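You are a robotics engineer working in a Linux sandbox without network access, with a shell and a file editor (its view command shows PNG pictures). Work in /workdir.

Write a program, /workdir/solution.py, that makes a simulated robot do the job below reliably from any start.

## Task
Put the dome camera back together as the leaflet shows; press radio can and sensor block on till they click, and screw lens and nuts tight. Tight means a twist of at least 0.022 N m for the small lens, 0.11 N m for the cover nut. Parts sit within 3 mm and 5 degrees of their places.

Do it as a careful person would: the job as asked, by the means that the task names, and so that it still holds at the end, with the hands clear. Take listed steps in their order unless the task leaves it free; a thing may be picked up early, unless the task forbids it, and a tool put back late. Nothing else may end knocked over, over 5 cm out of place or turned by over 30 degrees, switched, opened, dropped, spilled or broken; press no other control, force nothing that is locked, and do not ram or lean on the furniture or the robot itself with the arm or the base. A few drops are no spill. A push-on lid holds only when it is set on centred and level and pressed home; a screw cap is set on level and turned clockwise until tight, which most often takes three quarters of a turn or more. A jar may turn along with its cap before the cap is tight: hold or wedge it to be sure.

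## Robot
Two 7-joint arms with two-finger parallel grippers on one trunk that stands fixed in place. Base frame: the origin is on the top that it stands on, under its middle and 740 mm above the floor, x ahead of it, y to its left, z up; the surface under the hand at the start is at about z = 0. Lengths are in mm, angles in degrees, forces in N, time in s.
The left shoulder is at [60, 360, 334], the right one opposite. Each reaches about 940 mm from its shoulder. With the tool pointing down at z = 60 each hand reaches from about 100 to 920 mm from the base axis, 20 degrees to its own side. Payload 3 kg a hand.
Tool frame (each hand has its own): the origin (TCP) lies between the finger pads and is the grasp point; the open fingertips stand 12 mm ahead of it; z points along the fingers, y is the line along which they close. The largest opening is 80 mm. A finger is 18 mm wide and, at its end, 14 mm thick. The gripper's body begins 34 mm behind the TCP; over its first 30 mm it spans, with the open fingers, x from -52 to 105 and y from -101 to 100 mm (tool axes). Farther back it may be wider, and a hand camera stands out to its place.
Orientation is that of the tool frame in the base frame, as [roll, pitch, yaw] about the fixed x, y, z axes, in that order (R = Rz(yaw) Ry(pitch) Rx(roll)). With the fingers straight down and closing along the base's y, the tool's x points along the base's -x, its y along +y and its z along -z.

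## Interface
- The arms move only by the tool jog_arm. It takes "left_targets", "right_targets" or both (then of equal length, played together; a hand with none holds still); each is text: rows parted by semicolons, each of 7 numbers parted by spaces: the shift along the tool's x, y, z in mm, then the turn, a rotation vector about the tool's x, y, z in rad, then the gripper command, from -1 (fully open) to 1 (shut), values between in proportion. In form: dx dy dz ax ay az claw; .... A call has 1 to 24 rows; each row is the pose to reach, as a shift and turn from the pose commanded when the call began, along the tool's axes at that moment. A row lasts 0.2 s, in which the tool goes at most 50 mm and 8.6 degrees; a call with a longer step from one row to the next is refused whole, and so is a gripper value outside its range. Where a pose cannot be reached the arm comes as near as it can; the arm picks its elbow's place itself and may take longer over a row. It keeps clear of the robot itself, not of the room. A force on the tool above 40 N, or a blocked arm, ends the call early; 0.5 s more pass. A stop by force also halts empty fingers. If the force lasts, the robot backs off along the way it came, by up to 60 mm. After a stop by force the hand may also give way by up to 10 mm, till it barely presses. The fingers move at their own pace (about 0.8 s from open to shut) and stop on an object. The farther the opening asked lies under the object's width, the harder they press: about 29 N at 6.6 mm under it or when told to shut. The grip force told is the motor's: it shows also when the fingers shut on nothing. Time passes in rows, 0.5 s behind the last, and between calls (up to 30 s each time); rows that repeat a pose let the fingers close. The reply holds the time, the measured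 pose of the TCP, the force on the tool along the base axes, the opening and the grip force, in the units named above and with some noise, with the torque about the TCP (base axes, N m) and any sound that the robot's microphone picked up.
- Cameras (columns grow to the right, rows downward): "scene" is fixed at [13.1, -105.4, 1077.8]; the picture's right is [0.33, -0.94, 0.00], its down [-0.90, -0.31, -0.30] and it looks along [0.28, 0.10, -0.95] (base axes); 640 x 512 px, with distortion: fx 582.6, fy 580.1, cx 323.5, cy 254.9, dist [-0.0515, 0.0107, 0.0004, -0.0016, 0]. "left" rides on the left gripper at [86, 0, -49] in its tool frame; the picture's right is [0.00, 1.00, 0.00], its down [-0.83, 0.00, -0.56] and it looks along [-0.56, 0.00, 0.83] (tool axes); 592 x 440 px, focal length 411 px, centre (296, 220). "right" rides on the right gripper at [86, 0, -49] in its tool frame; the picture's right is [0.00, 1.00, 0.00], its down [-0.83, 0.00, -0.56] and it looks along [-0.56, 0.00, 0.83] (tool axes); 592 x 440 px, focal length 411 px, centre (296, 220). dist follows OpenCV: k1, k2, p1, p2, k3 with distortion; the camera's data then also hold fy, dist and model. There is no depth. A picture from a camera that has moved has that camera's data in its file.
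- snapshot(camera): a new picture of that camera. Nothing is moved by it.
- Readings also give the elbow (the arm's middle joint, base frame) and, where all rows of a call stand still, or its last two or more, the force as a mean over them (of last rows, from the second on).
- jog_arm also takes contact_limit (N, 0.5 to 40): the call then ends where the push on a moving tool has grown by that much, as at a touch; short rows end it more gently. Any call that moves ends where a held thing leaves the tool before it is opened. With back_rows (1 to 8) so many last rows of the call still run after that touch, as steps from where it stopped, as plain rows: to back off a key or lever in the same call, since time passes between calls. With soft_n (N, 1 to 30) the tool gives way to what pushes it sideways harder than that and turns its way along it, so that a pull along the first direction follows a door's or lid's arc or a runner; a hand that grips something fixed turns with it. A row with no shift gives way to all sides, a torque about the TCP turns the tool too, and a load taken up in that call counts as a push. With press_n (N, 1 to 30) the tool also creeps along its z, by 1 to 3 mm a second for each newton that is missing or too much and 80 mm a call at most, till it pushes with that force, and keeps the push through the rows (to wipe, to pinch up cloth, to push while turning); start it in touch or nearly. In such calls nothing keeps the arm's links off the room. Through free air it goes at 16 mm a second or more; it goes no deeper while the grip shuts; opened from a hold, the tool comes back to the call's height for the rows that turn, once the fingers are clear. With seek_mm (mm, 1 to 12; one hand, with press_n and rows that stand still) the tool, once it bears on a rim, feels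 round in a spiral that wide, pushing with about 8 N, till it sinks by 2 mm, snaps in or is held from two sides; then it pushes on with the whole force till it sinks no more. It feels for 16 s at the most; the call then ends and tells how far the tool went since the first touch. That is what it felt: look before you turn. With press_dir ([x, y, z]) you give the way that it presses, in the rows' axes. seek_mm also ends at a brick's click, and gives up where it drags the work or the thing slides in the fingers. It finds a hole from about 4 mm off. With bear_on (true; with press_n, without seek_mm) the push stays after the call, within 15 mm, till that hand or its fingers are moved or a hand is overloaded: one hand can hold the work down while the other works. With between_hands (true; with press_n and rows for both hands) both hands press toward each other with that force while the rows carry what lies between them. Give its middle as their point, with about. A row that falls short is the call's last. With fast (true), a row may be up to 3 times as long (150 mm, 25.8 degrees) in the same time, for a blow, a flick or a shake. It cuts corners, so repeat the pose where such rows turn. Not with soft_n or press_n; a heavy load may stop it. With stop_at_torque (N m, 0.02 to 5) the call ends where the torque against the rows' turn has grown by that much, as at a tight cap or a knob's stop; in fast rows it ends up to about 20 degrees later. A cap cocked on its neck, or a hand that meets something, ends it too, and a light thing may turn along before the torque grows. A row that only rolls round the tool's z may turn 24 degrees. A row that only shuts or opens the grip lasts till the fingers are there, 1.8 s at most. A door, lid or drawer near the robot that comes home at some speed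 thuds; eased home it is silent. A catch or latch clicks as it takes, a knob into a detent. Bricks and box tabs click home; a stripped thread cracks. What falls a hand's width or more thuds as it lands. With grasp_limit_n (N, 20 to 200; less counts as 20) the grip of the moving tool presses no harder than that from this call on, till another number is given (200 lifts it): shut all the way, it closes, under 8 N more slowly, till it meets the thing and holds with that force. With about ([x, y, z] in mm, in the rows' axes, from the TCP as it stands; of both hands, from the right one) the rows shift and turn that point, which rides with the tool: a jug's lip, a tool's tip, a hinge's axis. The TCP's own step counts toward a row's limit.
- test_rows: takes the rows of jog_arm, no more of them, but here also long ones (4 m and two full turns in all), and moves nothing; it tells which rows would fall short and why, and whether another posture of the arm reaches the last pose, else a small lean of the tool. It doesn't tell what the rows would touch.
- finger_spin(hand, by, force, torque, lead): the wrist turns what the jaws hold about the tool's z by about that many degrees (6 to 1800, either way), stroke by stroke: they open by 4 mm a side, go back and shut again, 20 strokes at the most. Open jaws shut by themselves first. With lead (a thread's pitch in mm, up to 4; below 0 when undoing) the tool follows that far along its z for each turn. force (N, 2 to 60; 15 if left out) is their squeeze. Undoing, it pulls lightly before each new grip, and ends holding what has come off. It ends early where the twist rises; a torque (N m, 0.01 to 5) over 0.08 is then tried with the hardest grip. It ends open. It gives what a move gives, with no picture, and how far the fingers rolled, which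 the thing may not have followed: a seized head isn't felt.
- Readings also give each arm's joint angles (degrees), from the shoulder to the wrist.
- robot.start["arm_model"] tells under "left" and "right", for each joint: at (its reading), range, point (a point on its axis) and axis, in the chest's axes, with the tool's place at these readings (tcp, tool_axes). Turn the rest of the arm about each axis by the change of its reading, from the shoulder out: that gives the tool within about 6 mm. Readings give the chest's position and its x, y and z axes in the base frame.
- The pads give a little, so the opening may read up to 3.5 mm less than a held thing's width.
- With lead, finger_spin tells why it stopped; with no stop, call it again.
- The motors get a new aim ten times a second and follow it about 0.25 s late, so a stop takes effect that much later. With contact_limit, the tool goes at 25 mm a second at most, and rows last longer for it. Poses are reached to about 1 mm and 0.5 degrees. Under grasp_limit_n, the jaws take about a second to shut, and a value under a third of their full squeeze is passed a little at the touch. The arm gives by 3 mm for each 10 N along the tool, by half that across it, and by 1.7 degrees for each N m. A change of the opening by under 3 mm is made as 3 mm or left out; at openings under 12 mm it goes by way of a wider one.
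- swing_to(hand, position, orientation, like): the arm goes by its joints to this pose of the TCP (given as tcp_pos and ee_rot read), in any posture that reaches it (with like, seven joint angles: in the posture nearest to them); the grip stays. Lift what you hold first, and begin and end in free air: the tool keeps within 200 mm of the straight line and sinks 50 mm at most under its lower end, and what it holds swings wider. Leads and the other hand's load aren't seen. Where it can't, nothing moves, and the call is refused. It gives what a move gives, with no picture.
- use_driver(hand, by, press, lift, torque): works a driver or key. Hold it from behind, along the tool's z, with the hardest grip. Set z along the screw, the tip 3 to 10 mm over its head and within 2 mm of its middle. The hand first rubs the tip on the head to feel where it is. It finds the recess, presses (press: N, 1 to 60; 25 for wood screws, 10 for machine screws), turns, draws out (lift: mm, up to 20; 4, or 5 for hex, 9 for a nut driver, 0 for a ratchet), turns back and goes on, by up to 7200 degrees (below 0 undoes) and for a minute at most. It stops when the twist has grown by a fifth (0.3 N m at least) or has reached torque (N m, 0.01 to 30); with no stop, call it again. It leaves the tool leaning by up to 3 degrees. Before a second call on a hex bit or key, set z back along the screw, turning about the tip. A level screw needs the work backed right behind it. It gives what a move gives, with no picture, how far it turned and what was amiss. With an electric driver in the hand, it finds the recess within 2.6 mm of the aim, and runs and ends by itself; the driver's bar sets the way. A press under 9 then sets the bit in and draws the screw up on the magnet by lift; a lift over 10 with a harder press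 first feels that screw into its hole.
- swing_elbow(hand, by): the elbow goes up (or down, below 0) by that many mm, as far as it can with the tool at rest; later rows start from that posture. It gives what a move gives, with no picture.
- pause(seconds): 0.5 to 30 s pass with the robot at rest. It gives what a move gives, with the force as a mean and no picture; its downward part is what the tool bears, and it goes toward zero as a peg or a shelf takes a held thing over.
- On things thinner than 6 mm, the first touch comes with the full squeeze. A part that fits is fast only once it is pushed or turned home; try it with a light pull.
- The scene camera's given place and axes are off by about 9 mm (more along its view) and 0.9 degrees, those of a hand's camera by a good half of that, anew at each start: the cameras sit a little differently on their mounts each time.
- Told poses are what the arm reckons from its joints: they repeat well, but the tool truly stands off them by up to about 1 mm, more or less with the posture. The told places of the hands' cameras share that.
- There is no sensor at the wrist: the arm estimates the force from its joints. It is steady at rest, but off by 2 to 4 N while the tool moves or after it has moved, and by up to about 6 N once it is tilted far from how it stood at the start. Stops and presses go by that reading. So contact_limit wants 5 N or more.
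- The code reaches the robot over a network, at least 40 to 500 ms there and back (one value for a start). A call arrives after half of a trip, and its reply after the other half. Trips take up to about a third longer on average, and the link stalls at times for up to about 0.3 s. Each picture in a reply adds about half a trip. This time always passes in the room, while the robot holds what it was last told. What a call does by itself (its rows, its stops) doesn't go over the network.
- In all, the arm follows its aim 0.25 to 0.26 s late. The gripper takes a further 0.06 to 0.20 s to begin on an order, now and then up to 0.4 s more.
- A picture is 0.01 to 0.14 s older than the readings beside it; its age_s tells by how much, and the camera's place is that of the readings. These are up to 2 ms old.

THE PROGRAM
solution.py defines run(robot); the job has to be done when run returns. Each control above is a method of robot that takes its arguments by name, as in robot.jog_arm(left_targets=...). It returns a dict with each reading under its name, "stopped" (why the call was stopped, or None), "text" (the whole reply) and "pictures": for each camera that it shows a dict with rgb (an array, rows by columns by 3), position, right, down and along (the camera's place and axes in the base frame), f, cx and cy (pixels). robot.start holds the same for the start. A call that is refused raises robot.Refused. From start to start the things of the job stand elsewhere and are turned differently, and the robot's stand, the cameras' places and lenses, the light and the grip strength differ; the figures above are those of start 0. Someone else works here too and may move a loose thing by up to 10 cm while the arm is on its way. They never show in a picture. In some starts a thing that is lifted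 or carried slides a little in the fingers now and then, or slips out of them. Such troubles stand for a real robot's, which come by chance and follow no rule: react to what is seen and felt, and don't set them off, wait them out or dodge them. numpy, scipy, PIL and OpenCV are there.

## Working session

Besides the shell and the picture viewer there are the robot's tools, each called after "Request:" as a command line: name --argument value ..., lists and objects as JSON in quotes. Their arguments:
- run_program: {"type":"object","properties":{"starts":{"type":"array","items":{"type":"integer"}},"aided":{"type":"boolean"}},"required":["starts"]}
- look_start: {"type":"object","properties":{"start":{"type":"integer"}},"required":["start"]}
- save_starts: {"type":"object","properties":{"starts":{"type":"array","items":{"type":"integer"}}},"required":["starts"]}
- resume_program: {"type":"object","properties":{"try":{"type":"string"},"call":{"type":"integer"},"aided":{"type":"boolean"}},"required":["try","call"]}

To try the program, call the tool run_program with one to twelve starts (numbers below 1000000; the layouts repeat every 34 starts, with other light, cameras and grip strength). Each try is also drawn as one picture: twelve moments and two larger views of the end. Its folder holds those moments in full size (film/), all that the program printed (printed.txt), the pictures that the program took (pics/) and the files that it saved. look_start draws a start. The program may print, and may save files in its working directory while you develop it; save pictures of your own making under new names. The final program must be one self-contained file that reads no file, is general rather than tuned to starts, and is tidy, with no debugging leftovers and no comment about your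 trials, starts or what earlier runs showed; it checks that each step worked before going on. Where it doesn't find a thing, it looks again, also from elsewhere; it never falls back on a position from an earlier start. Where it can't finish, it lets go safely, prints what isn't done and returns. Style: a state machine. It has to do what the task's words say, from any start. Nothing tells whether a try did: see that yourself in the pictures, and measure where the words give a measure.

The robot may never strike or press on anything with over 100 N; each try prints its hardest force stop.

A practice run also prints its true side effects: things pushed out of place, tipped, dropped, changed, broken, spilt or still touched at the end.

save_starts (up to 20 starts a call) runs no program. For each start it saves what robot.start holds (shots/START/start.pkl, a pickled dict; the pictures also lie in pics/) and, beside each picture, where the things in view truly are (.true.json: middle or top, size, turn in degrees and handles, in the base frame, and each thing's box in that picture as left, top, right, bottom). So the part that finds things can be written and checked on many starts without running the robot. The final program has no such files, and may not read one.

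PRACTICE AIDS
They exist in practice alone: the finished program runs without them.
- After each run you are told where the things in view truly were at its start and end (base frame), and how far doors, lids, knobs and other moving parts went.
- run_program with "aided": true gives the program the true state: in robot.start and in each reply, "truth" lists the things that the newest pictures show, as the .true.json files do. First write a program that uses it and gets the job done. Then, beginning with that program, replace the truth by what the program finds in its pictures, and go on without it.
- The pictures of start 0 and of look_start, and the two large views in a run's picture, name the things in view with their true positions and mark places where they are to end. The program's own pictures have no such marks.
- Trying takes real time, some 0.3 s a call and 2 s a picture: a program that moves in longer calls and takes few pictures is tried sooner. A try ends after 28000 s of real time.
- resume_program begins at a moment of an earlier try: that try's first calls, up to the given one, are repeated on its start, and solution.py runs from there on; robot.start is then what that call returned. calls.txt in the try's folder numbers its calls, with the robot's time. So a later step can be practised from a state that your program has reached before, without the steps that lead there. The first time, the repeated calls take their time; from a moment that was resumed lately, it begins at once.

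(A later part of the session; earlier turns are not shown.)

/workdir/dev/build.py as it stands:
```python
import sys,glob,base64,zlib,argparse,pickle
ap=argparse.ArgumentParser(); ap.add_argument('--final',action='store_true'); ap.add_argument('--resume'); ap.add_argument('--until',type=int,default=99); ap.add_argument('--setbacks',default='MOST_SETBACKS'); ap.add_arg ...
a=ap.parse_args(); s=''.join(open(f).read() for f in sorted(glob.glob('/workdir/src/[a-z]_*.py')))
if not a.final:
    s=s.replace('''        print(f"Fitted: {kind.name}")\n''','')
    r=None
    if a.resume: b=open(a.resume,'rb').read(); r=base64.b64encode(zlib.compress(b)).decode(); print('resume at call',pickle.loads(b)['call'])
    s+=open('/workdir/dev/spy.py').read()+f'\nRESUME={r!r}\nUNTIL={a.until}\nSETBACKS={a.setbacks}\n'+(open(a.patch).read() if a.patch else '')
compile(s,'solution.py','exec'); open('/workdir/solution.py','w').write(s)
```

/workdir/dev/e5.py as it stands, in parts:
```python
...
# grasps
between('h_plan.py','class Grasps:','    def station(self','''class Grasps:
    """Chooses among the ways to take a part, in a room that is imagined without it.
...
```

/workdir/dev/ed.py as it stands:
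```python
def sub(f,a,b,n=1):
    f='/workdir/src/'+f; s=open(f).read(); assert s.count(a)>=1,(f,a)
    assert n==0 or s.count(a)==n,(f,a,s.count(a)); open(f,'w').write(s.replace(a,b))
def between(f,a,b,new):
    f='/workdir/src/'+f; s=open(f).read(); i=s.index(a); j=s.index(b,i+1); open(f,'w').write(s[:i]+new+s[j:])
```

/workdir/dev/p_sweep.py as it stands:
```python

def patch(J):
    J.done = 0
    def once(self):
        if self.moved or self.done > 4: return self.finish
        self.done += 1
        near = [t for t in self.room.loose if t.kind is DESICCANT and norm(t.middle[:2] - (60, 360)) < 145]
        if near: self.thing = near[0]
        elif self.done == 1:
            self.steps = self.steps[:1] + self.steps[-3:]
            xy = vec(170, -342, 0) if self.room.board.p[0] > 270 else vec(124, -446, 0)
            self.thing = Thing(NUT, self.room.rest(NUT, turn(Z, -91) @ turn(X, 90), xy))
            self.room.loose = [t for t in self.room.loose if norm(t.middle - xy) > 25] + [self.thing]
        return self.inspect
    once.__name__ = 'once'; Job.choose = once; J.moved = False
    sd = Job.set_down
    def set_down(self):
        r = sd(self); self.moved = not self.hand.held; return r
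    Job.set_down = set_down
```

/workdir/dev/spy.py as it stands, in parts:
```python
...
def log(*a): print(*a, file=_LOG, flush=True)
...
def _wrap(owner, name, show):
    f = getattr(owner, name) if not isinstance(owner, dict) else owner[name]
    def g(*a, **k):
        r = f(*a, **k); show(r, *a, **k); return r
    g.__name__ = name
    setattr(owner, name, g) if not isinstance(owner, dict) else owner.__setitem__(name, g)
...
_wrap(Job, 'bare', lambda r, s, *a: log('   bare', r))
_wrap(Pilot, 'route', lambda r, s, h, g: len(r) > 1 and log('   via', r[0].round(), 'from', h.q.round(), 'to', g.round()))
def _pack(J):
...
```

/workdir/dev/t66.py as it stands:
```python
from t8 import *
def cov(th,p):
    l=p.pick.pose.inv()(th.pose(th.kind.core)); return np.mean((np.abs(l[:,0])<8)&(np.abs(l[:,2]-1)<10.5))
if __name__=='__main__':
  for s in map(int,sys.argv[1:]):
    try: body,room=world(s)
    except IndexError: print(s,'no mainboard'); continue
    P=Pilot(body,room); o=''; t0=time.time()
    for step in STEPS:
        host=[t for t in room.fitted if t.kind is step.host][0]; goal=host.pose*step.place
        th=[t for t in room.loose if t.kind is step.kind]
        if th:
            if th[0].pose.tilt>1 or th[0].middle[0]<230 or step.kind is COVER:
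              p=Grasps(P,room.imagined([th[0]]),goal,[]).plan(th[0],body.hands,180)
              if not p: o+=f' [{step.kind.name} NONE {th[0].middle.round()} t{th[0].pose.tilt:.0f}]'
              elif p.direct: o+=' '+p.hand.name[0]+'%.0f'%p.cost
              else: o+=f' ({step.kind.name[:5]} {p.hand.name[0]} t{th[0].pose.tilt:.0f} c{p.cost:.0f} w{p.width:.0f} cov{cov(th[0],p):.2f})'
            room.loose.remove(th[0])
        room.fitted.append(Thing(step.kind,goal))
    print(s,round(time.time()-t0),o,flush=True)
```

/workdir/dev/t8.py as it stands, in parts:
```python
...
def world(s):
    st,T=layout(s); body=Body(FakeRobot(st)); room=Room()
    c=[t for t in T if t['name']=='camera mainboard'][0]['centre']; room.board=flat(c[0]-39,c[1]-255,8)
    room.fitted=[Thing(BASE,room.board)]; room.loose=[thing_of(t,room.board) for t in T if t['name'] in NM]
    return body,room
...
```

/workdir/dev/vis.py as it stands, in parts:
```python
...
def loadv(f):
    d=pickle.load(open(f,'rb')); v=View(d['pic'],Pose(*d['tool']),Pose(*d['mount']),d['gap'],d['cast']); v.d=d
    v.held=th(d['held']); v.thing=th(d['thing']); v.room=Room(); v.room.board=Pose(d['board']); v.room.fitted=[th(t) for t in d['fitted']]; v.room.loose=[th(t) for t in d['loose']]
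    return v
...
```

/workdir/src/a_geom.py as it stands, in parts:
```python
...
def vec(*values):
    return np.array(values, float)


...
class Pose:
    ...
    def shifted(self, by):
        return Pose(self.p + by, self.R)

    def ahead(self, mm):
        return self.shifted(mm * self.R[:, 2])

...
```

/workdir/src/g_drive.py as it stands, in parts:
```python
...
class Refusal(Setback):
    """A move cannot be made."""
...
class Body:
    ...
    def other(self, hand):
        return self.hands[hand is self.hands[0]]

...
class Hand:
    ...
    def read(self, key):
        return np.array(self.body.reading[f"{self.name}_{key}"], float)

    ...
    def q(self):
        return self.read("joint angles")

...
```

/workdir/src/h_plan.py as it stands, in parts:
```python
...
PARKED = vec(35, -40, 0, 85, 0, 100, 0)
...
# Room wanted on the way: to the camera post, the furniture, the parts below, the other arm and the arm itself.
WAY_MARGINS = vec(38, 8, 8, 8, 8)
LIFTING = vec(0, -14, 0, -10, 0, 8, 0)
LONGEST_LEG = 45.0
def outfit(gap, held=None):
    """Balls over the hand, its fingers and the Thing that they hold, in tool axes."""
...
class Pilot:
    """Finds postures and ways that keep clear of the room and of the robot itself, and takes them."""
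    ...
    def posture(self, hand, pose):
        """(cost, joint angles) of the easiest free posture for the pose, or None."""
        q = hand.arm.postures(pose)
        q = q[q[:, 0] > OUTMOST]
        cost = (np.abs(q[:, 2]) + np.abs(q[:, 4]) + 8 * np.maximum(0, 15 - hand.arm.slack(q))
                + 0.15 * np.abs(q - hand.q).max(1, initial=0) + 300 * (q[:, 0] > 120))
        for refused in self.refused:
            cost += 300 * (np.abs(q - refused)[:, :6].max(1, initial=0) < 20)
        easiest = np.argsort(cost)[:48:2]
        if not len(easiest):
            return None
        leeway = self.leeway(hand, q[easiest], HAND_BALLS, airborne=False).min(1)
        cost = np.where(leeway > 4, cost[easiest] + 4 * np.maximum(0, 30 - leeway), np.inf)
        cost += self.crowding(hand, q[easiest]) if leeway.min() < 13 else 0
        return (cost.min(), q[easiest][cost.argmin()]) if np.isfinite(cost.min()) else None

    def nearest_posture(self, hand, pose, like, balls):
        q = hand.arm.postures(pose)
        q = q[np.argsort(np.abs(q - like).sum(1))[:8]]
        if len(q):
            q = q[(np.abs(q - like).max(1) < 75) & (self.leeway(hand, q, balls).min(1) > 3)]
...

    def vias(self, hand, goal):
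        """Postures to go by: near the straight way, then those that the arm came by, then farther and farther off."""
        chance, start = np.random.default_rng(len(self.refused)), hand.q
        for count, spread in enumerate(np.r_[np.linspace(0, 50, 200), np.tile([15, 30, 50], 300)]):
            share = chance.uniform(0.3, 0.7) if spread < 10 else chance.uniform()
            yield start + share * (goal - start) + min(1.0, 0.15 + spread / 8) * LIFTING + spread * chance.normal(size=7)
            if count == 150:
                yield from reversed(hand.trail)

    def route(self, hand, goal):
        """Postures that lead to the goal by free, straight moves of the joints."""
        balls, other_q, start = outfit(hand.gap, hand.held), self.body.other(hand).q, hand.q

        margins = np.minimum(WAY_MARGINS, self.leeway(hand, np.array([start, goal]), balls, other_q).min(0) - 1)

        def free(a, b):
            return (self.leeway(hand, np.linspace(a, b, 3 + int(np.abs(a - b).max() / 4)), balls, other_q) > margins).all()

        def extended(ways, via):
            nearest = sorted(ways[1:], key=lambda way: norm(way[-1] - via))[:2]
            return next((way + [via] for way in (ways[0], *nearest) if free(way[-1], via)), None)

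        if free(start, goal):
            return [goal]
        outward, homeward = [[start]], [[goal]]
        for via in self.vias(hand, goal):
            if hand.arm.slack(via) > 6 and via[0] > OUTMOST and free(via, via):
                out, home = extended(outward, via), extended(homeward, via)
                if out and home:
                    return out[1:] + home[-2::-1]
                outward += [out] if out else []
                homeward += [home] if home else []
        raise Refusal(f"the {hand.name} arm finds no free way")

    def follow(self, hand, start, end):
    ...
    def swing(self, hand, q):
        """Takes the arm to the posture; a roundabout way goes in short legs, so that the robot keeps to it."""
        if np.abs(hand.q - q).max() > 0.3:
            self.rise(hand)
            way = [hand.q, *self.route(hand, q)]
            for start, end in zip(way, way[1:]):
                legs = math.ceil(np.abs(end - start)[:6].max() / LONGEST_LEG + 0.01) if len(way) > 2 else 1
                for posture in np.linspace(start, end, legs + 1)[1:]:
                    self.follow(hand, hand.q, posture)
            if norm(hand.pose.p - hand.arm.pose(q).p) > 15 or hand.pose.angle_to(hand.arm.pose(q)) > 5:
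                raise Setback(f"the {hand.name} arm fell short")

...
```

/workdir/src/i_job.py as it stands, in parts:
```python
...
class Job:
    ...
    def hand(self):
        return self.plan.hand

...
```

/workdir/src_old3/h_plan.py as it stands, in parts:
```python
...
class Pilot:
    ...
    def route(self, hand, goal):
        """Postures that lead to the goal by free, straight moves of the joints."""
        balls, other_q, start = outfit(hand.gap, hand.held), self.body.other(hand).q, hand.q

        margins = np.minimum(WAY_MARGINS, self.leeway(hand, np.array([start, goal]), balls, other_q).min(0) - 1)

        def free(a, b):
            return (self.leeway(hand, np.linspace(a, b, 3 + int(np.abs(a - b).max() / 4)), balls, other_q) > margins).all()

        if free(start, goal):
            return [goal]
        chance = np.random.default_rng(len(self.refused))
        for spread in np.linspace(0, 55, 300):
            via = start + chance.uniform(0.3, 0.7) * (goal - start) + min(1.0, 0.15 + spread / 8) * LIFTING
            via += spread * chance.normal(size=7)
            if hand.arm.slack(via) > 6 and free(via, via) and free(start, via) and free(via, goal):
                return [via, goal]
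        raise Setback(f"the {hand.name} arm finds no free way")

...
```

```bash
cd /workdir; cat > /tmp/e.py <<'EOF'
from ed import *
sub('h_plan.py', '''WAY_MARGINS = vec(38, 8, 8, 8, 8)
''', '''WAY_MARGINS, TIGHT_MARGINS = vec(38, 8, 8, 8, 8), vec(38, 0, 5, 8, 0)
''')
sub('h_plan.py', '''    def vias(self, hand, goal):''', '''    def vias(self, hand, start, goal):''')
sub('h_plan.py', '''        chance, start = np.random.default_rng(len(self.refused)), hand.q
''', '''        chance = np.random.default_rng(len(self.refused))
''')
sub('h_plan.py', '''    def route(self, hand, goal):
        """Postures that lead to the goal by free, straight moves of the joints."""
        balls, other_q, start = outfit(hand.gap, hand.held), self.body.other(hand).q, hand.q

        margins = np.minimum(WAY_MARGINS, ''', '''    def route(self, hand, start, goal, margins):
        """Postures that lead from the start to the goal by free, straight moves of the joints, or None."""
        balls, other_q = outfit(hand.gap, hand.held), self.body.other(hand).q
        margins = np.minimum(margins, ''')
sub('h_plan.py', 'self.vias(hand, goal):', 'self.vias(hand, start, goal):')
sub('h_plan.py', '''        raise Refusal(f"the {hand.name} arm finds no free way")
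''', '''        return None

    def escape(self, hand, goal):
        """A route out of a tight corner, by way of the parked posture."""
        onward = self.route(hand, PARKED, goal, WAY_MARGINS)
        back = onward and self.route(hand, hand.q, PARKED, TIGHT_MARGINS)
        if not back:
            raise Refusal(f"the {hand.name} arm finds no free way")
        return back + onward
''')
sub('h_plan.py', '''            way = [hand.q, *self.route(hand, q)]
''', '''            way = [hand.q, *(self.route(hand, hand.q, q, WAY_MARGINS) or self.escape(hand, q))]
''')
EOF
cd dev; PYTHONPATH=. python3 /tmp/e.py
python3 - <<'EOF'
s=open('spy.py').read()
s=s.replace("""_wrap(Pilot, 'route', lambda r, s, h, g: len(r) > 1 and log('   via', r[0].round(), 'from', h.q.round(), 'to', g.round()))""","""_wrap(Pilot, 'route', lambda r, s, h, a, g, m: (not r or len(r) > 1) and log('   via', r and r[0].round(), 'from', a.round(), 'to', g.round(), m))""")
open('spy.py','w').write(s)
EOF
cat > t79.py <<'EOF'
from t66 import *
body,_=world(30)
v=loadv('/workdir/runs/041_start30/v030.pkl'); room=v.room
P=Pilot(body,room); h=body.hands[1]
def setq(h,q): body.reading[f'{h.name}_joint angles']=list(q)
setq(body.hands[0],PARKED)
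a=vec(-75,2,8,167,-33,64,-8); b=vec(-43,10,-68,161,-150,-28,-185)
setq(h,b)
for g in (PARKED,a):
    t0=time.time()
    try: print(np.round(P.route(h,b,g,WAY_MARGINS) or P.escape(h,g)),time.time()-t0)
    except Refusal as e: print(e,time.time()-t0)
EOF
python3 t79.py; python3 build.py --patch p_sweep.py
```

```text
[[   9.  -56.  -19.  165. -114.   15. -179.]
 [  35.  -40.    0.   85.    0.  100.    0.]
 [  35.  -40.    0.   85.    0.  100.    0.]] 4.153037071228027
[[   9.  -56.  -19.  165. -114.   15. -179.]
 [  35.  -40.    0.   85.    0.  100.    0.]
 [ -29.  -13.   33.  148.   -6.   75.   -4.]
 [ -75.    2.    8.  167.  -33.   64.   -8.]] 2.833571672439575
```

Request:
run_program --starts '[30,64]' --aided true

```text
start 30: the program ran to its end; ended at 343 s after 150 calls; force stops 0; side effects: none; picture: runs/042_start30/film.png
truly, at the start (base frame, mm): power board middle [131.0, -34.0, 12.0], turned 75.0 degrees; desiccant block middle [141.0, 64.0, 14.0], turned 141.0 degrees; small loudspeaker middle [398.0, 111.0, 14.0], turned -49.0 degrees; brass spacer middle [19.0, 81.0, 10.0], turned 53.0 degrees; brass spacer middle [4.0, 159.0, 10.0], turned -169.0 degrees; brass spacer middle [219.0, 260.0, 18.0], turned -104.0 degrees; camera mainboard middle [289.0, 150.0, 20.0], turned -90.0 degrees; infrared ring middle [195.0, -240.0, 18.0], turned -90.0 degrees; lens hood middle [278.0, -315.0, 13.0], turned -125.0 degrees; black liner middle [335.0, -250.0, 20.0], turned -90.0 degrees; clear bubble middle [420.0, -250.0, 27.0], turned -90.0 degrees; dome cover middle [378.0, -475.0, 30.0], turned -175.0 degrees; radio can middle [416.0, -54.0, 14.0], turned 161.0 degrees; sensor block middle [370.0, -92.0, 19.0], turned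 -160.0 degrees; small lens middle [452.0, 206.0, 17.0], turned 16.0 degrees; cover nut middle [55.0, -193.0, 7.0], turned 139.0 degrees
truly, at the end (base frame, mm): power board middle [131.0, -34.0, 12.0], turned 75.0 degrees; desiccant block middle [141.0, 64.0, 14.0], turned 141.0 degrees; small loudspeaker middle [398.0, 111.0, 14.0], turned -49.0 degrees; brass spacer middle [19.0, 81.0, 10.0], turned 53.0 degrees; brass spacer middle [4.0, 159.0, 10.0], turned -169.0 degrees; brass spacer middle [219.0, 260.0, 18.0], turned -104.0 degrees; camera mainboard middle [289.0, 150.0, 20.0], turned -90.0 degrees; radio can middle [416.0, -54.0, 14.0], turned 161.0 degrees; small lens middle [452.0, 206.0, 17.0], turned 16.0 degrees; cover nut middle [55.0, -193.0, 7.0], turned 139.0 degrees; cover nut middle [121.0, -115.0, 7.0], turned -22.0 degrees; cover nut middle [390.0, 10.0, 18.0], turned 58.0 degrees
done 14, calls 150, pics 27, clock 343, real 386

start 64: the program ran to its end; ended at 346 s after 155 calls; force stops 0; side effects: none; picture: runs/042_start64/film.png
truly, at the start (base frame, mm): power board middle [131.0, -34.0, 12.0], turned 75.0 degrees; desiccant block middle [141.0, 64.0, 14.0], turned 141.0 degrees; small loudspeaker middle [398.0, 111.0, 14.0], turned -49.0 degrees; brass spacer middle [19.0, 81.0, 10.0], turned 53.0 degrees; brass spacer middle [4.0, 159.0, 10.0], turned -169.0 degrees; brass spacer middle [219.0, 260.0, 18.0], turned -104.0 degrees; camera mainboard middle [289.0, 150.0, 20.0], turned -90.0 degrees; infrared ring middle [195.0, -240.0, 18.0], turned -90.0 degrees; lens hood middle [278.0, -315.0, 13.0], turned -125.0 degrees; black liner middle [335.0, -250.0, 20.0], turned -90.0 degrees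; clear bubble middle [420.0, -250.0, 27.0], turned -90.0 degrees; dome cover middle [378.0, -475.0, 30.0], turned -175.0 degrees; radio can middle [416.0, -54.0, 14.0], turned 161.0 degrees; sensor block middle [370.0, -92.0, 19.0], turned -160.0 degrees; small lens middle [452.0, 206.0, 17.0], turned 16.0 degrees; cover nut middle [55.0, -193.0, 7.0], turned 139.0 degrees
truly, at the end (base frame, mm): power board middle [131.0, -34.0, 12.0], turned 75.0 degrees; desiccant block middle [141.0, 64.0, 14.0], turned 141.0 degrees; small loudspeaker middle [398.0, 111.0, 14.0], turned -49.0 degrees; brass spacer middle [19.0, 81.0, 10.0], turned 53.0 degrees; brass spacer middle [4.0, 159.0, 10.0], turned -169.0 degrees; brass spacer middle [219.0, 260.0, 18.0], turned -104.0 degrees; camera mainboard middle [289.0, 150.0, 20.0], turned -90.0 degrees; infrared ring middle [195.0, -240.0, 18.0], turned -90.0 degrees; lens hood middle [278.0, -315.0, 13.0], turned -125.0 degrees; black liner middle [335.0, -250.0, 20.0], turned -90.0 degrees; clear bubble middle [420.0, -250.0, 27.0], turned -90.0 degrees; dome cover middle [378.0, -475.0, 30.0], turned -175.0 degrees; radio can middle [416.0, -54.0, 14.0], turned 161.0 degrees; sensor block middle [370.0, -92.0, 19.0], turned -160.0 degrees; small lens middle [452.0, 206.0, 17.0], turned 16.0 degrees; cover nut middle [55.0, -193.0, 7.0], turned 139.0 degrees
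done 14, calls 155, pics 30, clock 346, real 410
```

```bash
cd /workdir; for s in 30 64; do grep -v "^  #" runs/042_start$s/log.txt | sed -n '/^ONCE/,$p' | cut -c1-230; echo ======; done
```

```text
ONCE [loudspeaker] real 172
INSPECT [loudspeaker] real 172
  PIC v021
  identify cover nut 1 [ 128.09 -445.8     9.57] y-73.2 t90.0 0.66
  identify cover nut 1 [ 128.05 -445.74    9.76] y-66.1 t90.0 0.63
  recognised True cover nut [ 128.05 -445.74    9.76] y-66.1 t90.0 0.63
  plan ('right', False, 1385, np.float64(70.0), 234, array([ 115.26, -473.19,   23.94]), array([-0.62,  0.52, -0.59]), 97, array([  99.83, -491.58,   23.94]), array([-0.62,  0.52, -0.59]))
APPROACH [loudspeaker] real 190
  PIC v022
  recognised True cover nut [ 128.16 -445.72    9.76] y-65.3 t90.0 0.85
  plan ('right', False, 1287, np.float64(70.0), 172, array([ 120.29, -473.49,   23.94]), array([-0.7 ,  0.4 , -0.59]), 61, array([  93.29, -520.25,   23.94]), array([-0.7 ,  0.4 , -0.59]))
PICK [loudspeaker] real 206
NUDGE [loudspeaker] real 219
INSPECT [loudspeaker] real 231
   via [ 79.  28. -89. 135.  10. 101. -68.] from [-45.   2. -12. 166. -23.  64.  -6.] to [ 69.  87. -78. 170.  69.  97. -71.] [38.  8.  8.  8.  8.]
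  PIC v023
  identify cover nut 1 [ 117.85 -455.74    9.66] y-95.1 t90.0 0.92
  identify cover nut 1 [ 117.84 -455.75    9.64] y-94.2 t90.0 0.92
  recognised True cover nut [ 117.84 -455.75    9.64] y-94.2 t90.0 0.92
  plan ('right', False, 1118, np.float64(70.0), 417, array([ 102.44, -478.56,   22.04]), array([-0.6 ,  0.5 , -0.63]), 131, array([  83.15, -501.54,   22.04]), array([-0.6 ,  0.5 , -0.63]))
APPROACH [loudspeaker] real 251
   via [  75.   46. -106.  160.   24.   91.  -50.] from [ 68.  83. -79. 170.  67.  93. -70.] to [-31.   2. -22. 165. -11.  64.  -4.] [38.  8.  8.  8.  8.]
  PIC v024
  recognised True cover nut [ 118.   -455.53    9.64] y-94.0 t90.0 0.8
  plan ('right', False, 1093, np.float64(70.0), 406, array([ 102.58, -478.38,   22.04]), array([-0.6 ,  0.5 , -0.63]), 117, array([  83.3 , -501.36,   22.04]), array([-0.6 ,  0.5 , -0.63]))
PICK [loudspeaker] real 273
NUDGE [loudspeaker] real 283
INSPECT [loudspeaker] real 293
   via [ -6.  10. -27. 156.  -0.  78. -20.] from [-30.   2. -28. 165. -15.  63.  -6.] to [ 49.  80. -82. 168.  66.  96. -58.] [38.  8.  8.  8.  8.]
  PIC v025
  identify cover nut 1 [  84.53 -489.44    8.85] y-107.0 t90.0 0.85
   via None from [ 48.  76. -83. 168.  65.  93. -57.] to [ -40.   11.  -62.  162. -155.  -27.  -16.] [38.  8.  8.  8.  8.]
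   via None from [ 35. -40.   0.  85.   0. 100.   0.] to [ -40.   11.  -62.  162. -155.  -27.  -16.] [38.  8.  8.  8.  8.]
  identify cover nut 1 [  84.51 -489.24    9.8 ] y-102.8 t90.0 0.82
  recognised True cover nut [  84.51 -489.24    9.8 ] y-102.8 t90.0 0.82
  plan ('right', False, 734, np.float64(25.7), 285, array([  82.16, -491.18,   20.49]), array([-0.68,  0.44, -0.59]), 65, array([386.19,  16.01,  28.49]), array([ 0.4 , -0.7 , -0.59]))
APPROACH [loudspeaker] real 317
   via [ 69.  70. -85. 150.  52. 102. -62.] from [ 48.  76. -83. 168.  65.  93. -57.] to [-29.   2. -25. 166. -18.  65.  -5.] [38.  8.  8.  8.  8.]
  PIC v026
  recognised True cover nut [  84.18 -492.05    9.8 ] y-100.8 t90.0 0.54
  plan ('right', False, 730, np.float64(22.6), 153, array([  78.82, -492.98,   16.34]), array([-0.62,  0.52, -0.59]), 91, array([387.9 ,  13.46,  24.34]), array([ 0.4 , -0.7 , -0.59]))
PICK [loudspeaker] real 344
GRASP [loudspeaker] real 355
CARRY [loudspeaker] real 359
   via [ 35.   2.  -0. 120. -31.  69. -10.] from [-75.   3.  17. 164. -16.  67.  -4.] to [ 76.  32. -14. 116. -38.  71. -32.] [38.  8.  8.  8.  8.]
SET_DOWN [loudspeaker] real 370
  PIC v027
   bare True
ONCE [loudspeaker] real 382
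FINISH [loudspeaker] real 382
======
ONCE [loudspeaker] real 181
INSPECT [loudspeaker] real 181
  PIC v021
  identify cover nut 1 [ 115.74 -444.79    9.73] y52.7 t90.0 0.6
  identify cover nut 1 [ 115.72 -444.82    9.73] y52.7 t90.0 0.59
  recognised True cover nut [ 115.72 -444.82    9.73] y52.7 t90.0 0.59
  plan ('right', False, 1186, np.float64(70.0), 346, array([ 114.01, -469.51,   24.03]), array([-0.62,  0.52, -0.59]), 89, array([  90.87, -497.09,   24.03]), array([-0.62,  0.52, -0.59]))
APPROACH [loudspeaker] real 198
  PIC v022
  recognised False cover nut [ 110.81 -442.78  -14.57] y53.4 t90.4 0.29
SEARCH [loudspeaker] real 207
  PIC v023
  loose [('loulou', 399, 109, 0, 1.22), ('covnut', 56, -194, 0, 1.25), ('covnut', 123, -117, 0, 0.99), ('covnut', 262, -244, 90, 0.69)]
ONCE [loudspeaker] real 213
INSPECT [loudspeaker] real 213
  PIC v024
  identify cover nut 1 [ 130.72 -446.76    9.64] y-72.5 t90.0 0.66
  identify cover nut 1 [ 130.76 -446.8     9.8 ] y-92.3 t90.0 0.63
  recognised True cover nut [ 130.76 -446.8     9.8 ] y-92.3 t90.0 0.63
  plan ('right', False, 1143, np.float64(70.0), 310, array([ 114.16, -470.76,   24.06]), array([-0.62,  0.52, -0.59]), 96, array([  94.88, -493.74,   24.06]), array([-0.62,  0.52, -0.59]))
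APPROACH [loudspeaker] real 225
  PIC v025
  recognised True cover nut [ 130.81 -446.69    9.8 ] y-90.3 t90.0 0.8
  plan ('right', False, 1150, np.float64(70.0), 301, array([ 114.17, -471.01,   24.06]), array([-0.62,  0.52, -0.59]), 93, array([  94.89, -493.99,   24.06]), array([-0.62,  0.52, -0.59]))
PICK [loudspeaker] real 241
NUDGE [loudspeaker] real 250
INSPECT [loudspeaker] real 259
   via [  3.   8. -36. 150.  -4. 107. -37.] from [-67.   4.  11. 163. -15.  67.  -3.] to [ 52.  78. -83. 168.  66.  96. -55.] [38.  8.  8.  8.  8.]
  PIC v026
  identify cover nut 1 [ 111.19 -457.94    9.8 ] y-93.9 t90.0 0.98
  identify cover nut 1 [ 111.2  -457.93    9.51] y-79.8 t90.0 1.0
  recognised True cover nut [ 111.2  -457.93    9.51] y-79.8 t90.0 1.0
  plan ('right', False, 868, np.float64(70.0), 393, array([  95.03, -481.99,   19.49]), array([-0.6 ,  0.5 , -0.63]), 138, array([  79.61, -500.38,   19.49]), array([-0.6 ,  0.5 , -0.63]))
APPROACH [loudspeaker] real 278
   via [ 71.  69. -85. 150.  52. 102. -59.] from [ 51.  75. -84. 169.  65.  93. -54.] to [-38.   4. -15. 162. -10.  65.  -5.] [38.  8.  8.  8.  8.]
  PIC v027
  recognised True cover nut [ 111.11 -458.06    9.51] y-79.6 t90.0 0.81
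  plan ('right', False, 816, np.float64(70.0), 358, array([  95.67, -482.77,   18.32]), array([-0.6 ,  0.5 , -0.63]), 119, array([  80.24, -501.15,   18.32]), array([-0.6 ,  0.5 , -0.63]))
PICK [loudspeaker] real 299
NUDGE [loudspeaker] real 310
INSPECT [loudspeaker] real 319
   via [ 69.  75. -86. 149.  54. 105. -65.] from [  0.   3. -59. 165. -14.  63.  -8.] to [ 48.  80. -82. 168.  67.  96. -59.] [38.  8.  8.  8.  8.]
  PIC v028
  identify cover nut 1 [  82.96 -489.93    9.66] y-107.9 t90.0 0.79
   via None from [ 48.  76. -83. 169.  65.  93. -58.] to [ -39.   11.  -62.  162. -155.  -27.  -16.] [38.  8.  8.  8.  8.]
   via None from [ 35. -40.   0.  85.   0. 100.   0.] to [ -39.   11.  -62.  162. -155.  -27.  -16.] [38.  8.  8.  8.  8.]
  identify cover nut 1 [  82.96 -489.94    9.66] y-107.9 t90.0 0.79
  recognised True cover nut [  82.96 -489.94    9.66] y-107.9 t90.0 0.79
  plan ('right', False, 767, np.float64(22.6), 186, array([  75.62, -489.62,   16.24]), array([-0.62,  0.52, -0.59]), 95, array([391.78,  -1.59,  24.24]), array([ 0.4 , -0.7 , -0.59]))
APPROACH [loudspeaker] real 340
   via [ 69.  71. -86. 150.  52. 102. -63.] from [ 48.  76. -83. 169.  65.  93. -58.] to [-81.   3.  22. 165. -18.  66.  -3.] [38.  8.  8.  8.  8.]
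  PIC v029
  recognised True cover nut [  82.6  -490.84    9.66] y-109.4 t90.0 0.69
  plan ('right', False, 757, np.float64(22.6), 169, array([  75.3 , -490.3 ,   16.24]), array([-0.62,  0.52, -0.59]), 102, array([391.76,  -1.62,  24.24]), array([ 0.4 , -0.7 , -0.59]))
PICK [loudspeaker] real 367
GRASP [loudspeaker] real 378
CARRY [loudspeaker] real 382
   via [ 36.   1.  -3. 122. -31.  68. -11.] from [-76.   2.  17. 165. -17.  66.  -4.] to [ 78.  31. -17. 119. -38.  69. -32.] [38.  8.  8.  8.  8.]
SET_DOWN [loudspeaker] real 394
  PIC v030
   bare True
ONCE [loudspeaker] real 406
FINISH [loudspeaker] real 406
======
```

```bash
cd /workdir/dev; python3 build.py --final; cd ..; cp -r src src_old11; wc -l solution.py; python3 -m pyflakes solution.py 2>&1 | head; python3 -c "
import ast,re
s=open('solution.py').read(); t=ast.parse(s)
names=[n.name for n in ast.walk(t) if isinstance(n,(ast.FunctionDef,ast.ClassDef))]+[x.id for n in t.body if isinstance(n,ast.Assign) for tg in n.targets for x in ast.walk(tg) if isinstance(x,ast.Name)]
print([n for n in names if len(re.findall(r'\b'+n+r'\b',s))<2])
print([w for w in ('open(','truth','pickle','print(') if w in s], max(map(len,s.split('\n'))))
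import solution"; head -30 solution.py
```

```text
2355 solution.py
python3.13: No module named pyflakes
['__mul__', '__call__', 'ahead']
['print('] 136
import math
from copy import copy
from functools import cached_property
from itertools import product

import cv2
import numpy as np
from scipy.spatial.transform import Rotation

HANDS = ("left", "right")
X, Y, Z = np.eye(3)


# ---------------------------------------------------------------- geometry

def vec(*values):
    return np.array(values, float)


def norm(v):
    return np.linalg.norm(v, axis=-1)


def unit(v):
    return v / np.maximum(norm(v), 1e-9)[..., None]


def dot(a, b):
    return (a * b).sum(-1)
```

```bash
cd /workdir; grep -n -A6 "def ahead" src/*.py; grep -n "ahead" src/*.py dev/*.py | head
```

```text
src/a_geom.py:63:    def ahead(self, mm):
src/a_geom.py-64-        return self.shifted(mm * self.R[:, 2])
src/a_geom.py-65-
src/a_geom.py-66-    def nudged(self, step):
src/a_geom.py-67-        """Shifted by step[:3] and turned about its own origin by step[3:] (rad), in the parent's axes."""
src/a_geom.py-68-        return Pose(self.p + step[:3], cv2.Rodrigues(np.array(step[3:6], float))[0] @ self.R)
src/a_geom.py-69-
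src/a_geom.py:63:    def ahead(self, mm):
```

```bash
cd /workdir/dev; cat > /tmp/e.py <<'EOF'
from ed import *
sub('a_geom.py','''    def ahead(self, mm):
        return self.shifted(mm * self.R[:, 2])

''','')
EOF
PYTHONPATH=. python3 /tmp/e.py; python3 build.py --final; cd ..; rm -rf src_old11; cp -r src src_old11; python3 -c "import solution; print('ok')"; rm -rf __pycache__; md5sum solution.py
```

```text
ok
bb4195b5566d946632fdf5d3a55e90a9  solution.py
```

Request:
run_program --starts '[1000,1001,1002,1003,1004,1005]'

```text
start 1000: the program ran to its end; ended at 2367 s after 1075 calls; force stops 1, the hardest at 40 N; side effects: none; picture: runs/043_start1000/film.png
truly, at the start (base frame, mm): power board middle [141.0, 165.0, 7.0], turned -124.0 degrees; desiccant block middle [110.0, 87.0, 6.0], turned -42.0 degrees; small loudspeaker middle [415.0, -89.0, 14.0], turned 138.0 degrees; brass spacer middle [174.0, -203.0, 10.0], turned 10.0 degrees; brass spacer middle [173.0, -34.0, 10.0], turned -79.0 degrees; brass spacer middle [206.0, 250.0, 18.0], turned 118.0 degrees; camera mainboard middle [339.0, 150.0, 20.0], turned -90.0 degrees; infrared ring middle [245.0, -240.0, 18.0], turned -90.0 degrees; lens hood middle [317.0, 7.0, 13.0], turned -5.0 degrees; black liner middle [385.0, -250.0, 20.0], turned -90.0 degrees; clear bubble middle [475.0, -178.0, 27.0], turned 96.0 degrees; dome cover middle [439.0, -446.0, 30.0], turned 138.0 degrees; radio can middle [499.0, 82.0, 14.0], turned -86.0 degrees; sensor block middle [466.0, -22.0, 19.0], turned -158.0 degrees; small lens middle [487.0, 171.0, 17.0], turned 109.0 degrees; cover nut middle [284.0, -318.0, 15.0], turned 164.0 degrees
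truly, at the end (base frame, mm): camera mainboard middle [311.0, -107.0, 39.0], turned -91.0 degrees; infrared ring middle [302.0, -107.0, 56.0], turned -60.0 degrees; lens hood middle [302.0, -107.0, 63.0], turned 0.0 degrees; black liner middle [302.0, -108.0, 47.0], turned -76.0 degrees; clear bubble middle [302.0, -108.0, 70.0], turned 109.0 degrees; dome cover middle [302.0, -107.0, 44.0], turned -90.0 degrees; small lens middle [302.0, -107.0, 62.0], turned 89.0 degrees; cover nut middle [267.0, -57.0, 63.0], turned 151.0 degrees; cover nut middle [363.0, -108.0, 63.0], turned 96.0 degrees; cover nut middle [266.0, -157.0, 63.0], turned 13.0 degrees
Setback: row 22 steps farther than a row can; nothing moved
Setback: row 22 steps farther than a row can; nothing moved
Setback: row 22 steps farther than a row can; nothing moved
Setback: row 22 steps farther than a row can; nothing moved
Setback: row 22 steps farther than a row can; nothing moved
Setback: row 22 steps farther than a row can; nothing moved
Setback: row 22 steps farther than a row can; nothing moved
Setback: row 22 steps farther than a row can; nothing moved
Setback: the fingers did not close on the cover nut
Setback: the right hand was stopped: stopped in row 6 (right hand): the arm was blocked (arm near the robot's body); the commanded pose is now the measured one

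start 1001: the program ran to its end; ended at 1782 s after 850 calls; force stops 0; side effects: none; picture: runs/043_start1001/film.png
truly, at the start (base frame, mm): power board middle [169.0, 125.0, 11.0], turned 48.0 degrees; desiccant block middle [191.0, 210.0, 14.0], turned -151.0 degrees; small loudspeaker middle [466.0, 33.0, 14.0], turned -42.0 degrees; brass spacer middle [258.0, 81.0, 18.0], turned 5.0 degrees; brass spacer middle [181.0, 288.0, 10.0], turned 98.0 degrees; brass spacer middle [301.0, 303.0, 18.0], turned -165.0 degrees; camera mainboard middle [339.0, 200.0, 20.0], turned -90.0 degrees; infrared ring middle [245.0, -190.0, 18.0], turned -90.0 degrees; lens hood middle [310.0, -190.0, 13.0], turned -90.0 degrees; black liner middle [460.0, -41.0, 20.0], turned -137.0 degrees; clear bubble middle [399.0, -250.0, 27.0], turned -117.0 degrees; dome cover middle [426.0, -417.0, 30.0], turned -159.0 degrees; radio can middle [453.0, -126.0, 14.0], turned -119.0 degrees; sensor block middle [439.0, 88.0, 19.0], turned -73.0 degrees; small lens middle [363.0, 291.0, 17.0], turned 114.0 degrees; cover nut middle [228.0, -293.0, 15.0], turned 90.0 degrees
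truly, at the end (base frame, mm): infrared ring middle [300.0, -55.0, 56.0], turned -61.0 degrees; lens hood middle [300.0, -55.0, 63.0], turned -77.0 degrees; black liner middle [300.0, -56.0, 47.0], turned -139.0 degrees; clear bubble middle [300.0, -55.0, 70.0], turned -119.0 degrees; dome cover middle [300.0, -55.0, 44.0], turned -92.0 degrees; small lens middle [300.0, -55.0, 62.0], turned 143.0 degrees; cover nut middle [267.0, -4.0, 63.0], turned 127.0 degrees; cover nut middle [361.0, -58.0, 63.0], turned 76.0 degrees; cover nut middle [263.0, -104.0, 63.0], turned -97.0 degrees
Setback: the fingers did not close on the power board

start 1002: the program ran to its end; ended at 1600 s after 906 calls; force stops 0; side effects: none; picture: runs/043_start1002/film.png
truly, at the start (base frame, mm): power board middle [158.0, -244.0, 7.0], turned -65.0 degrees; desiccant block middle [162.0, 201.0, 6.0], turned 113.0 degrees; small loudspeaker middle [467.0, -38.0, 14.0], turned -179.0 degrees; brass spacer middle [15.0, 212.0, 10.0], turned 95.0 degrees; brass spacer middle [227.0, 151.0, 18.0], turned 152.0 degrees; brass spacer middle [233.0, 302.0, 18.0], turned 98.0 degrees; camera mainboard middle [339.0, 200.0, 20.0], turned -90.0 degrees; infrared ring middle [245.0, -190.0, 18.0], turned -90.0 degrees; lens hood middle [310.0, -190.0, 13.0], turned -90.0 degrees; black liner middle [473.0, 33.0, 20.0], turned 98.0 degrees; clear bubble middle [424.0, -208.0, 27.0], turned -77.0 degrees; dome cover middle [435.0, -426.0, 30.0], turned 4.0 degrees; radio can middle [489.0, -97.0, 14.0], turned -168.0 degrees; sensor block middle [357.0, 75.0, 19.0], turned -15.0 degrees; small lens middle [460.0, 288.0, 17.0], turned 104.0 degrees; cover nut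 middle [295.0, -307.0, 15.0], turned -50.0 degrees
truly, at the end (base frame, mm): infrared ring middle [300.0, -56.0, 56.0], turned -60.0 degrees; lens hood middle [300.0, -56.0, 63.0], turned -61.0 degrees; black liner middle [300.0, -55.0, 47.0], turned 92.0 degrees; clear bubble middle [300.0, -56.0, 70.0], turned -34.0 degrees; dome cover middle [300.0, -56.0, 44.0], turned -90.0 degrees; small lens middle [300.0, -56.0, 62.0], turned 106.0 degrees; cover nut middle [266.0, -6.0, 63.0], turned -37.0 degrees; cover nut middle [265.0, -106.0, 63.0], turned -116.0 degrees; cover nut middle [361.0, -56.0, 63.0], turned -70.0 degrees

start 1003: the program ran to its end; ended at 2036 s after 977 calls; force stops 0; side effects: none; picture: runs/043_start1003/film.png
truly, at the start (base frame, mm): power board middle [129.0, 166.0, 12.0], turned -70.0 degrees; desiccant block middle [98.0, 80.0, 6.0], turned -121.0 degrees; small loudspeaker middle [315.0, 30.0, 14.0], turned -90.0 degrees; brass spacer middle [95.0, -250.0, 10.0], turned -86.0 degrees; brass spacer middle [188.0, 53.0, 18.0], turned 115.0 degrees; brass spacer middle [241.0, 257.0, 18.0], turned -135.0 degrees; camera mainboard middle [289.0, 150.0, 20.0], turned -90.0 degrees; infrared ring middle [195.0, -240.0, 18.0], turned -90.0 degrees; lens hood middle [444.0, -365.0, 13.0], turned 9.0 degrees; black liner middle [410.0, -164.0, 20.0], turned -120.0 degrees; clear bubble middle [409.0, -56.0, 27.0], turned -28.0 degrees; dome cover middle [306.0, -408.0, 30.0], turned 90.0 degrees; radio can middle [423.0, 9.0, 14.0], turned -107.0 degrees; sensor block middle [428.0, 99.0, 19.0], turned 173.0 degrees; small lens middle [426.0, 198.0, 17.0], turned -34.0 degrees; cover nut middle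 [127.0, -170.0, 10.0], turned 85.0 degrees
truly, at the end (base frame, mm): infrared ring middle [251.0, -106.0, 56.0], turned -89.0 degrees; lens hood middle [251.0, -106.0, 63.0], turned 15.0 degrees; black liner middle [251.0, -107.0, 47.0], turned -104.0 degrees; clear bubble middle [250.0, -107.0, 70.0], turned -51.0 degrees; dome cover middle [251.0, -106.0, 44.0], turned -90.0 degrees; small lens middle [251.0, -106.0, 62.0], turned -108.0 degrees; cover nut middle [216.0, -56.0, 63.0], turned -92.0 degrees; cover nut middle [216.0, -156.0, 63.0], turned -149.0 degrees; cover nut middle [312.0, -106.0, 63.0], turned -148.0 degrees
Setback: the fingers met something beside the brass spacer
Setback: the fingers met something beside the cover nut

start 1004: the program ran to its end; ended at 1751 s after 902 calls; force stops 0; side effects: none; picture: runs/043_start1004/film.png
truly, at the start (base frame, mm): power board middle [159.0, 231.0, 7.0], turned 0.0 degrees; desiccant block middle [167.0, 324.0, 6.0], turned 173.0 degrees; small loudspeaker middle [444.0, 111.0, 14.0], turned 108.0 degrees; brass spacer middle [158.0, -116.0, 10.0], turned 149.0 degrees; brass spacer middle [235.0, 103.0, 18.0], turned 145.0 degrees; brass spacer middle [250.0, 261.0, 18.0], turned -6.0 degrees; camera mainboard middle [339.0, 250.0, 20.0], turned -90.0 degrees; infrared ring middle [245.0, -140.0, 18.0], turned -90.0 degrees; lens hood middle [317.0, -186.0, 13.0], turned 117.0 degrees; black liner middle [385.0, -150.0, 20.0], turned -90.0 degrees; clear bubble middle [469.0, -180.0, 27.0], turned -41.0 degrees; dome cover middle [389.0, -373.0, 30.0], turned -105.0 degrees; radio can middle [401.0, 79.0, 14.0], turned 156.0 degrees; sensor block middle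 [431.0, -34.0, 19.0], turned -150.0 degrees; small lens middle [444.0, 284.0, 17.0], turned -18.0 degrees; cover nut middle [222.0, -253.0, 15.0], turned -87.0 degrees
truly, at the end (base frame, mm): infrared ring middle [301.0, -6.0, 56.0], turned -59.0 degrees; lens hood middle [300.0, -5.0, 63.0], turned 150.0 degrees; black liner middle [301.0, -5.0, 47.0], turned -76.0 degrees; clear bubble middle [300.0, -5.0, 70.0], turned 17.0 degrees; dome cover middle [300.0, -5.0, 44.0], turned -90.0 degrees; small lens middle [300.0, -5.0, 62.0], turned -23.0 degrees; cover nut middle [265.0, 45.0, 63.0], turned -106.0 degrees; cover nut middle [361.0, -5.0, 63.0], turned -122.0 degrees; cover nut middle [266.0, -55.0, 63.0], turned -59.0 degrees
Setback: the fingers met something beside the desiccant block
Setback: the right hand was stopped: stopped in row 2 (right hand): the held thing left the tool; the commanded pose is now the measured one
Setback: the fingers met something beside the desiccant block
Setback: the fingers met something beside the cover nut

start 1005: the program ran to its end; ended at 1880 s after 1025 calls; force stops 0; side effects: none; picture: runs/043_start1005/film.png
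truly, at the start (base frame, mm): power board middle [177.0, 191.0, 12.0], turned -7.0 degrees; desiccant block middle [173.0, -94.0, 6.0], turned -28.0 degrees; small loudspeaker middle [382.0, 58.0, 14.0], turned -31.0 degrees; brass spacer middle [250.0, 176.0, 18.0], turned 6.0 degrees; brass spacer middle [170.0, -19.0, 6.0], turned -86.0 degrees; brass spacer middle [250.0, 294.0, 18.0], turned 36.0 degrees; camera mainboard middle [339.0, 200.0, 20.0], turned -90.0 degrees; infrared ring middle [245.0, -190.0, 18.0], turned -90.0 degrees; lens hood middle [310.0, -190.0, 13.0], turned -90.0 degrees; black liner middle [459.0, -203.0, 20.0], turned 97.0 degrees; clear bubble middle [467.0, -85.0, 27.0], turned -73.0 degrees; dome cover middle [436.0, -415.0, 30.0], turned -166.0 degrees; radio can middle [337.0, 93.0, 14.0], turned 140.0 degrees; sensor block middle [492.0, 64.0, 19.0], turned -49.0 degrees; small lens middle [440.0, 288.0, 17.0], turned 102.0 degrees; cover nut middle [191.0, -147.0, 15.0], turned 52.0 degrees
truly, at the end (base frame, mm): camera mainboard middle [309.0, -56.0, 39.0], turned -91.0 degrees; infrared ring middle [300.0, -56.0, 56.0], turned -61.0 degrees; lens hood middle [303.0, -54.0, 70.0], turned -60.0 degrees; black liner middle [301.0, -56.0, 47.0], turned 111.0 degrees; clear bubble middle [300.0, -56.0, 70.0], turned -60.0 degrees; dome cover middle [300.0, -56.0, 44.0], turned -91.0 degrees; small lens middle [300.0, -56.0, 62.0], turned 102.0 degrees; cover nut middle [361.0, -56.0, 63.0], turned 58.0 degrees; cover nut middle [266.0, -5.0, 63.0], turned 11.0 degrees; cover nut middle [265.0, -105.0, 63.0], turned 4.0 degrees
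Setback: the fingers did not close on the loudspeaker
Setback: the right hand was stopped: stopped in row 2 (right hand): the held thing left the tool; the commanded pose is now the measured one
Setback: the lens hood does not sit in the fingers as it should
Setback: the lens hood is not at its place
Setback: the lens hood does not sit in the fingers as it should
Setback: the right arm finds no free way
```

```bash
cd /workdir; md5sum solution.py; ls runs/043_start1005 runs/043_start1005/pics | head -40; ls runs/043_start1005/pics | wc -l; cat runs/043_start1005/printed.txt; tail -5 runs/043_start1005/calls.txt
```

```text
bb4195b5566d946632fdf5d3a55e90a9  solution.py
runs/043_start1005:
calls.txt
film
film.png
pics
printed.txt
solution.py

runs/043_start1005/pics:
000_left.json
000_left.png
000_right.json
000_right.png
000_scene.json
000_scene.png
006_scene.json
006_scene.png
011_left.json
011_left.png
014_left.json
014_left.png
018_left.json
018_left.png
022_left.json
022_left.png
026_left.json
026_left.png
030_left.json
030_left.png
035_right.json
035_right.png
039_right.json
039_right.png
042_right.json
042_right.png
046_right.json
046_right.png
050_right.json
050_right.png
054_right.json
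298
Setback: the fingers did not close on the loudspeaker
Setback: the right hand was stopped: stopped in row 2 (right hand): the held thing left the tool; the commanded pose is now the measured one
Setback: the lens hood does not sit in the fingers as it should
Setback: the lens hood is not at its place
Setback: the lens hood does not sit in the fingers as it should
Setback: the right arm finds no free way
1021 1874.4 s jog_arm
1022 1875.5 s pause
1023 1875.5 s snapshot
1024 1878.5 s swing_to
1025 1880.1 s swing_to
```

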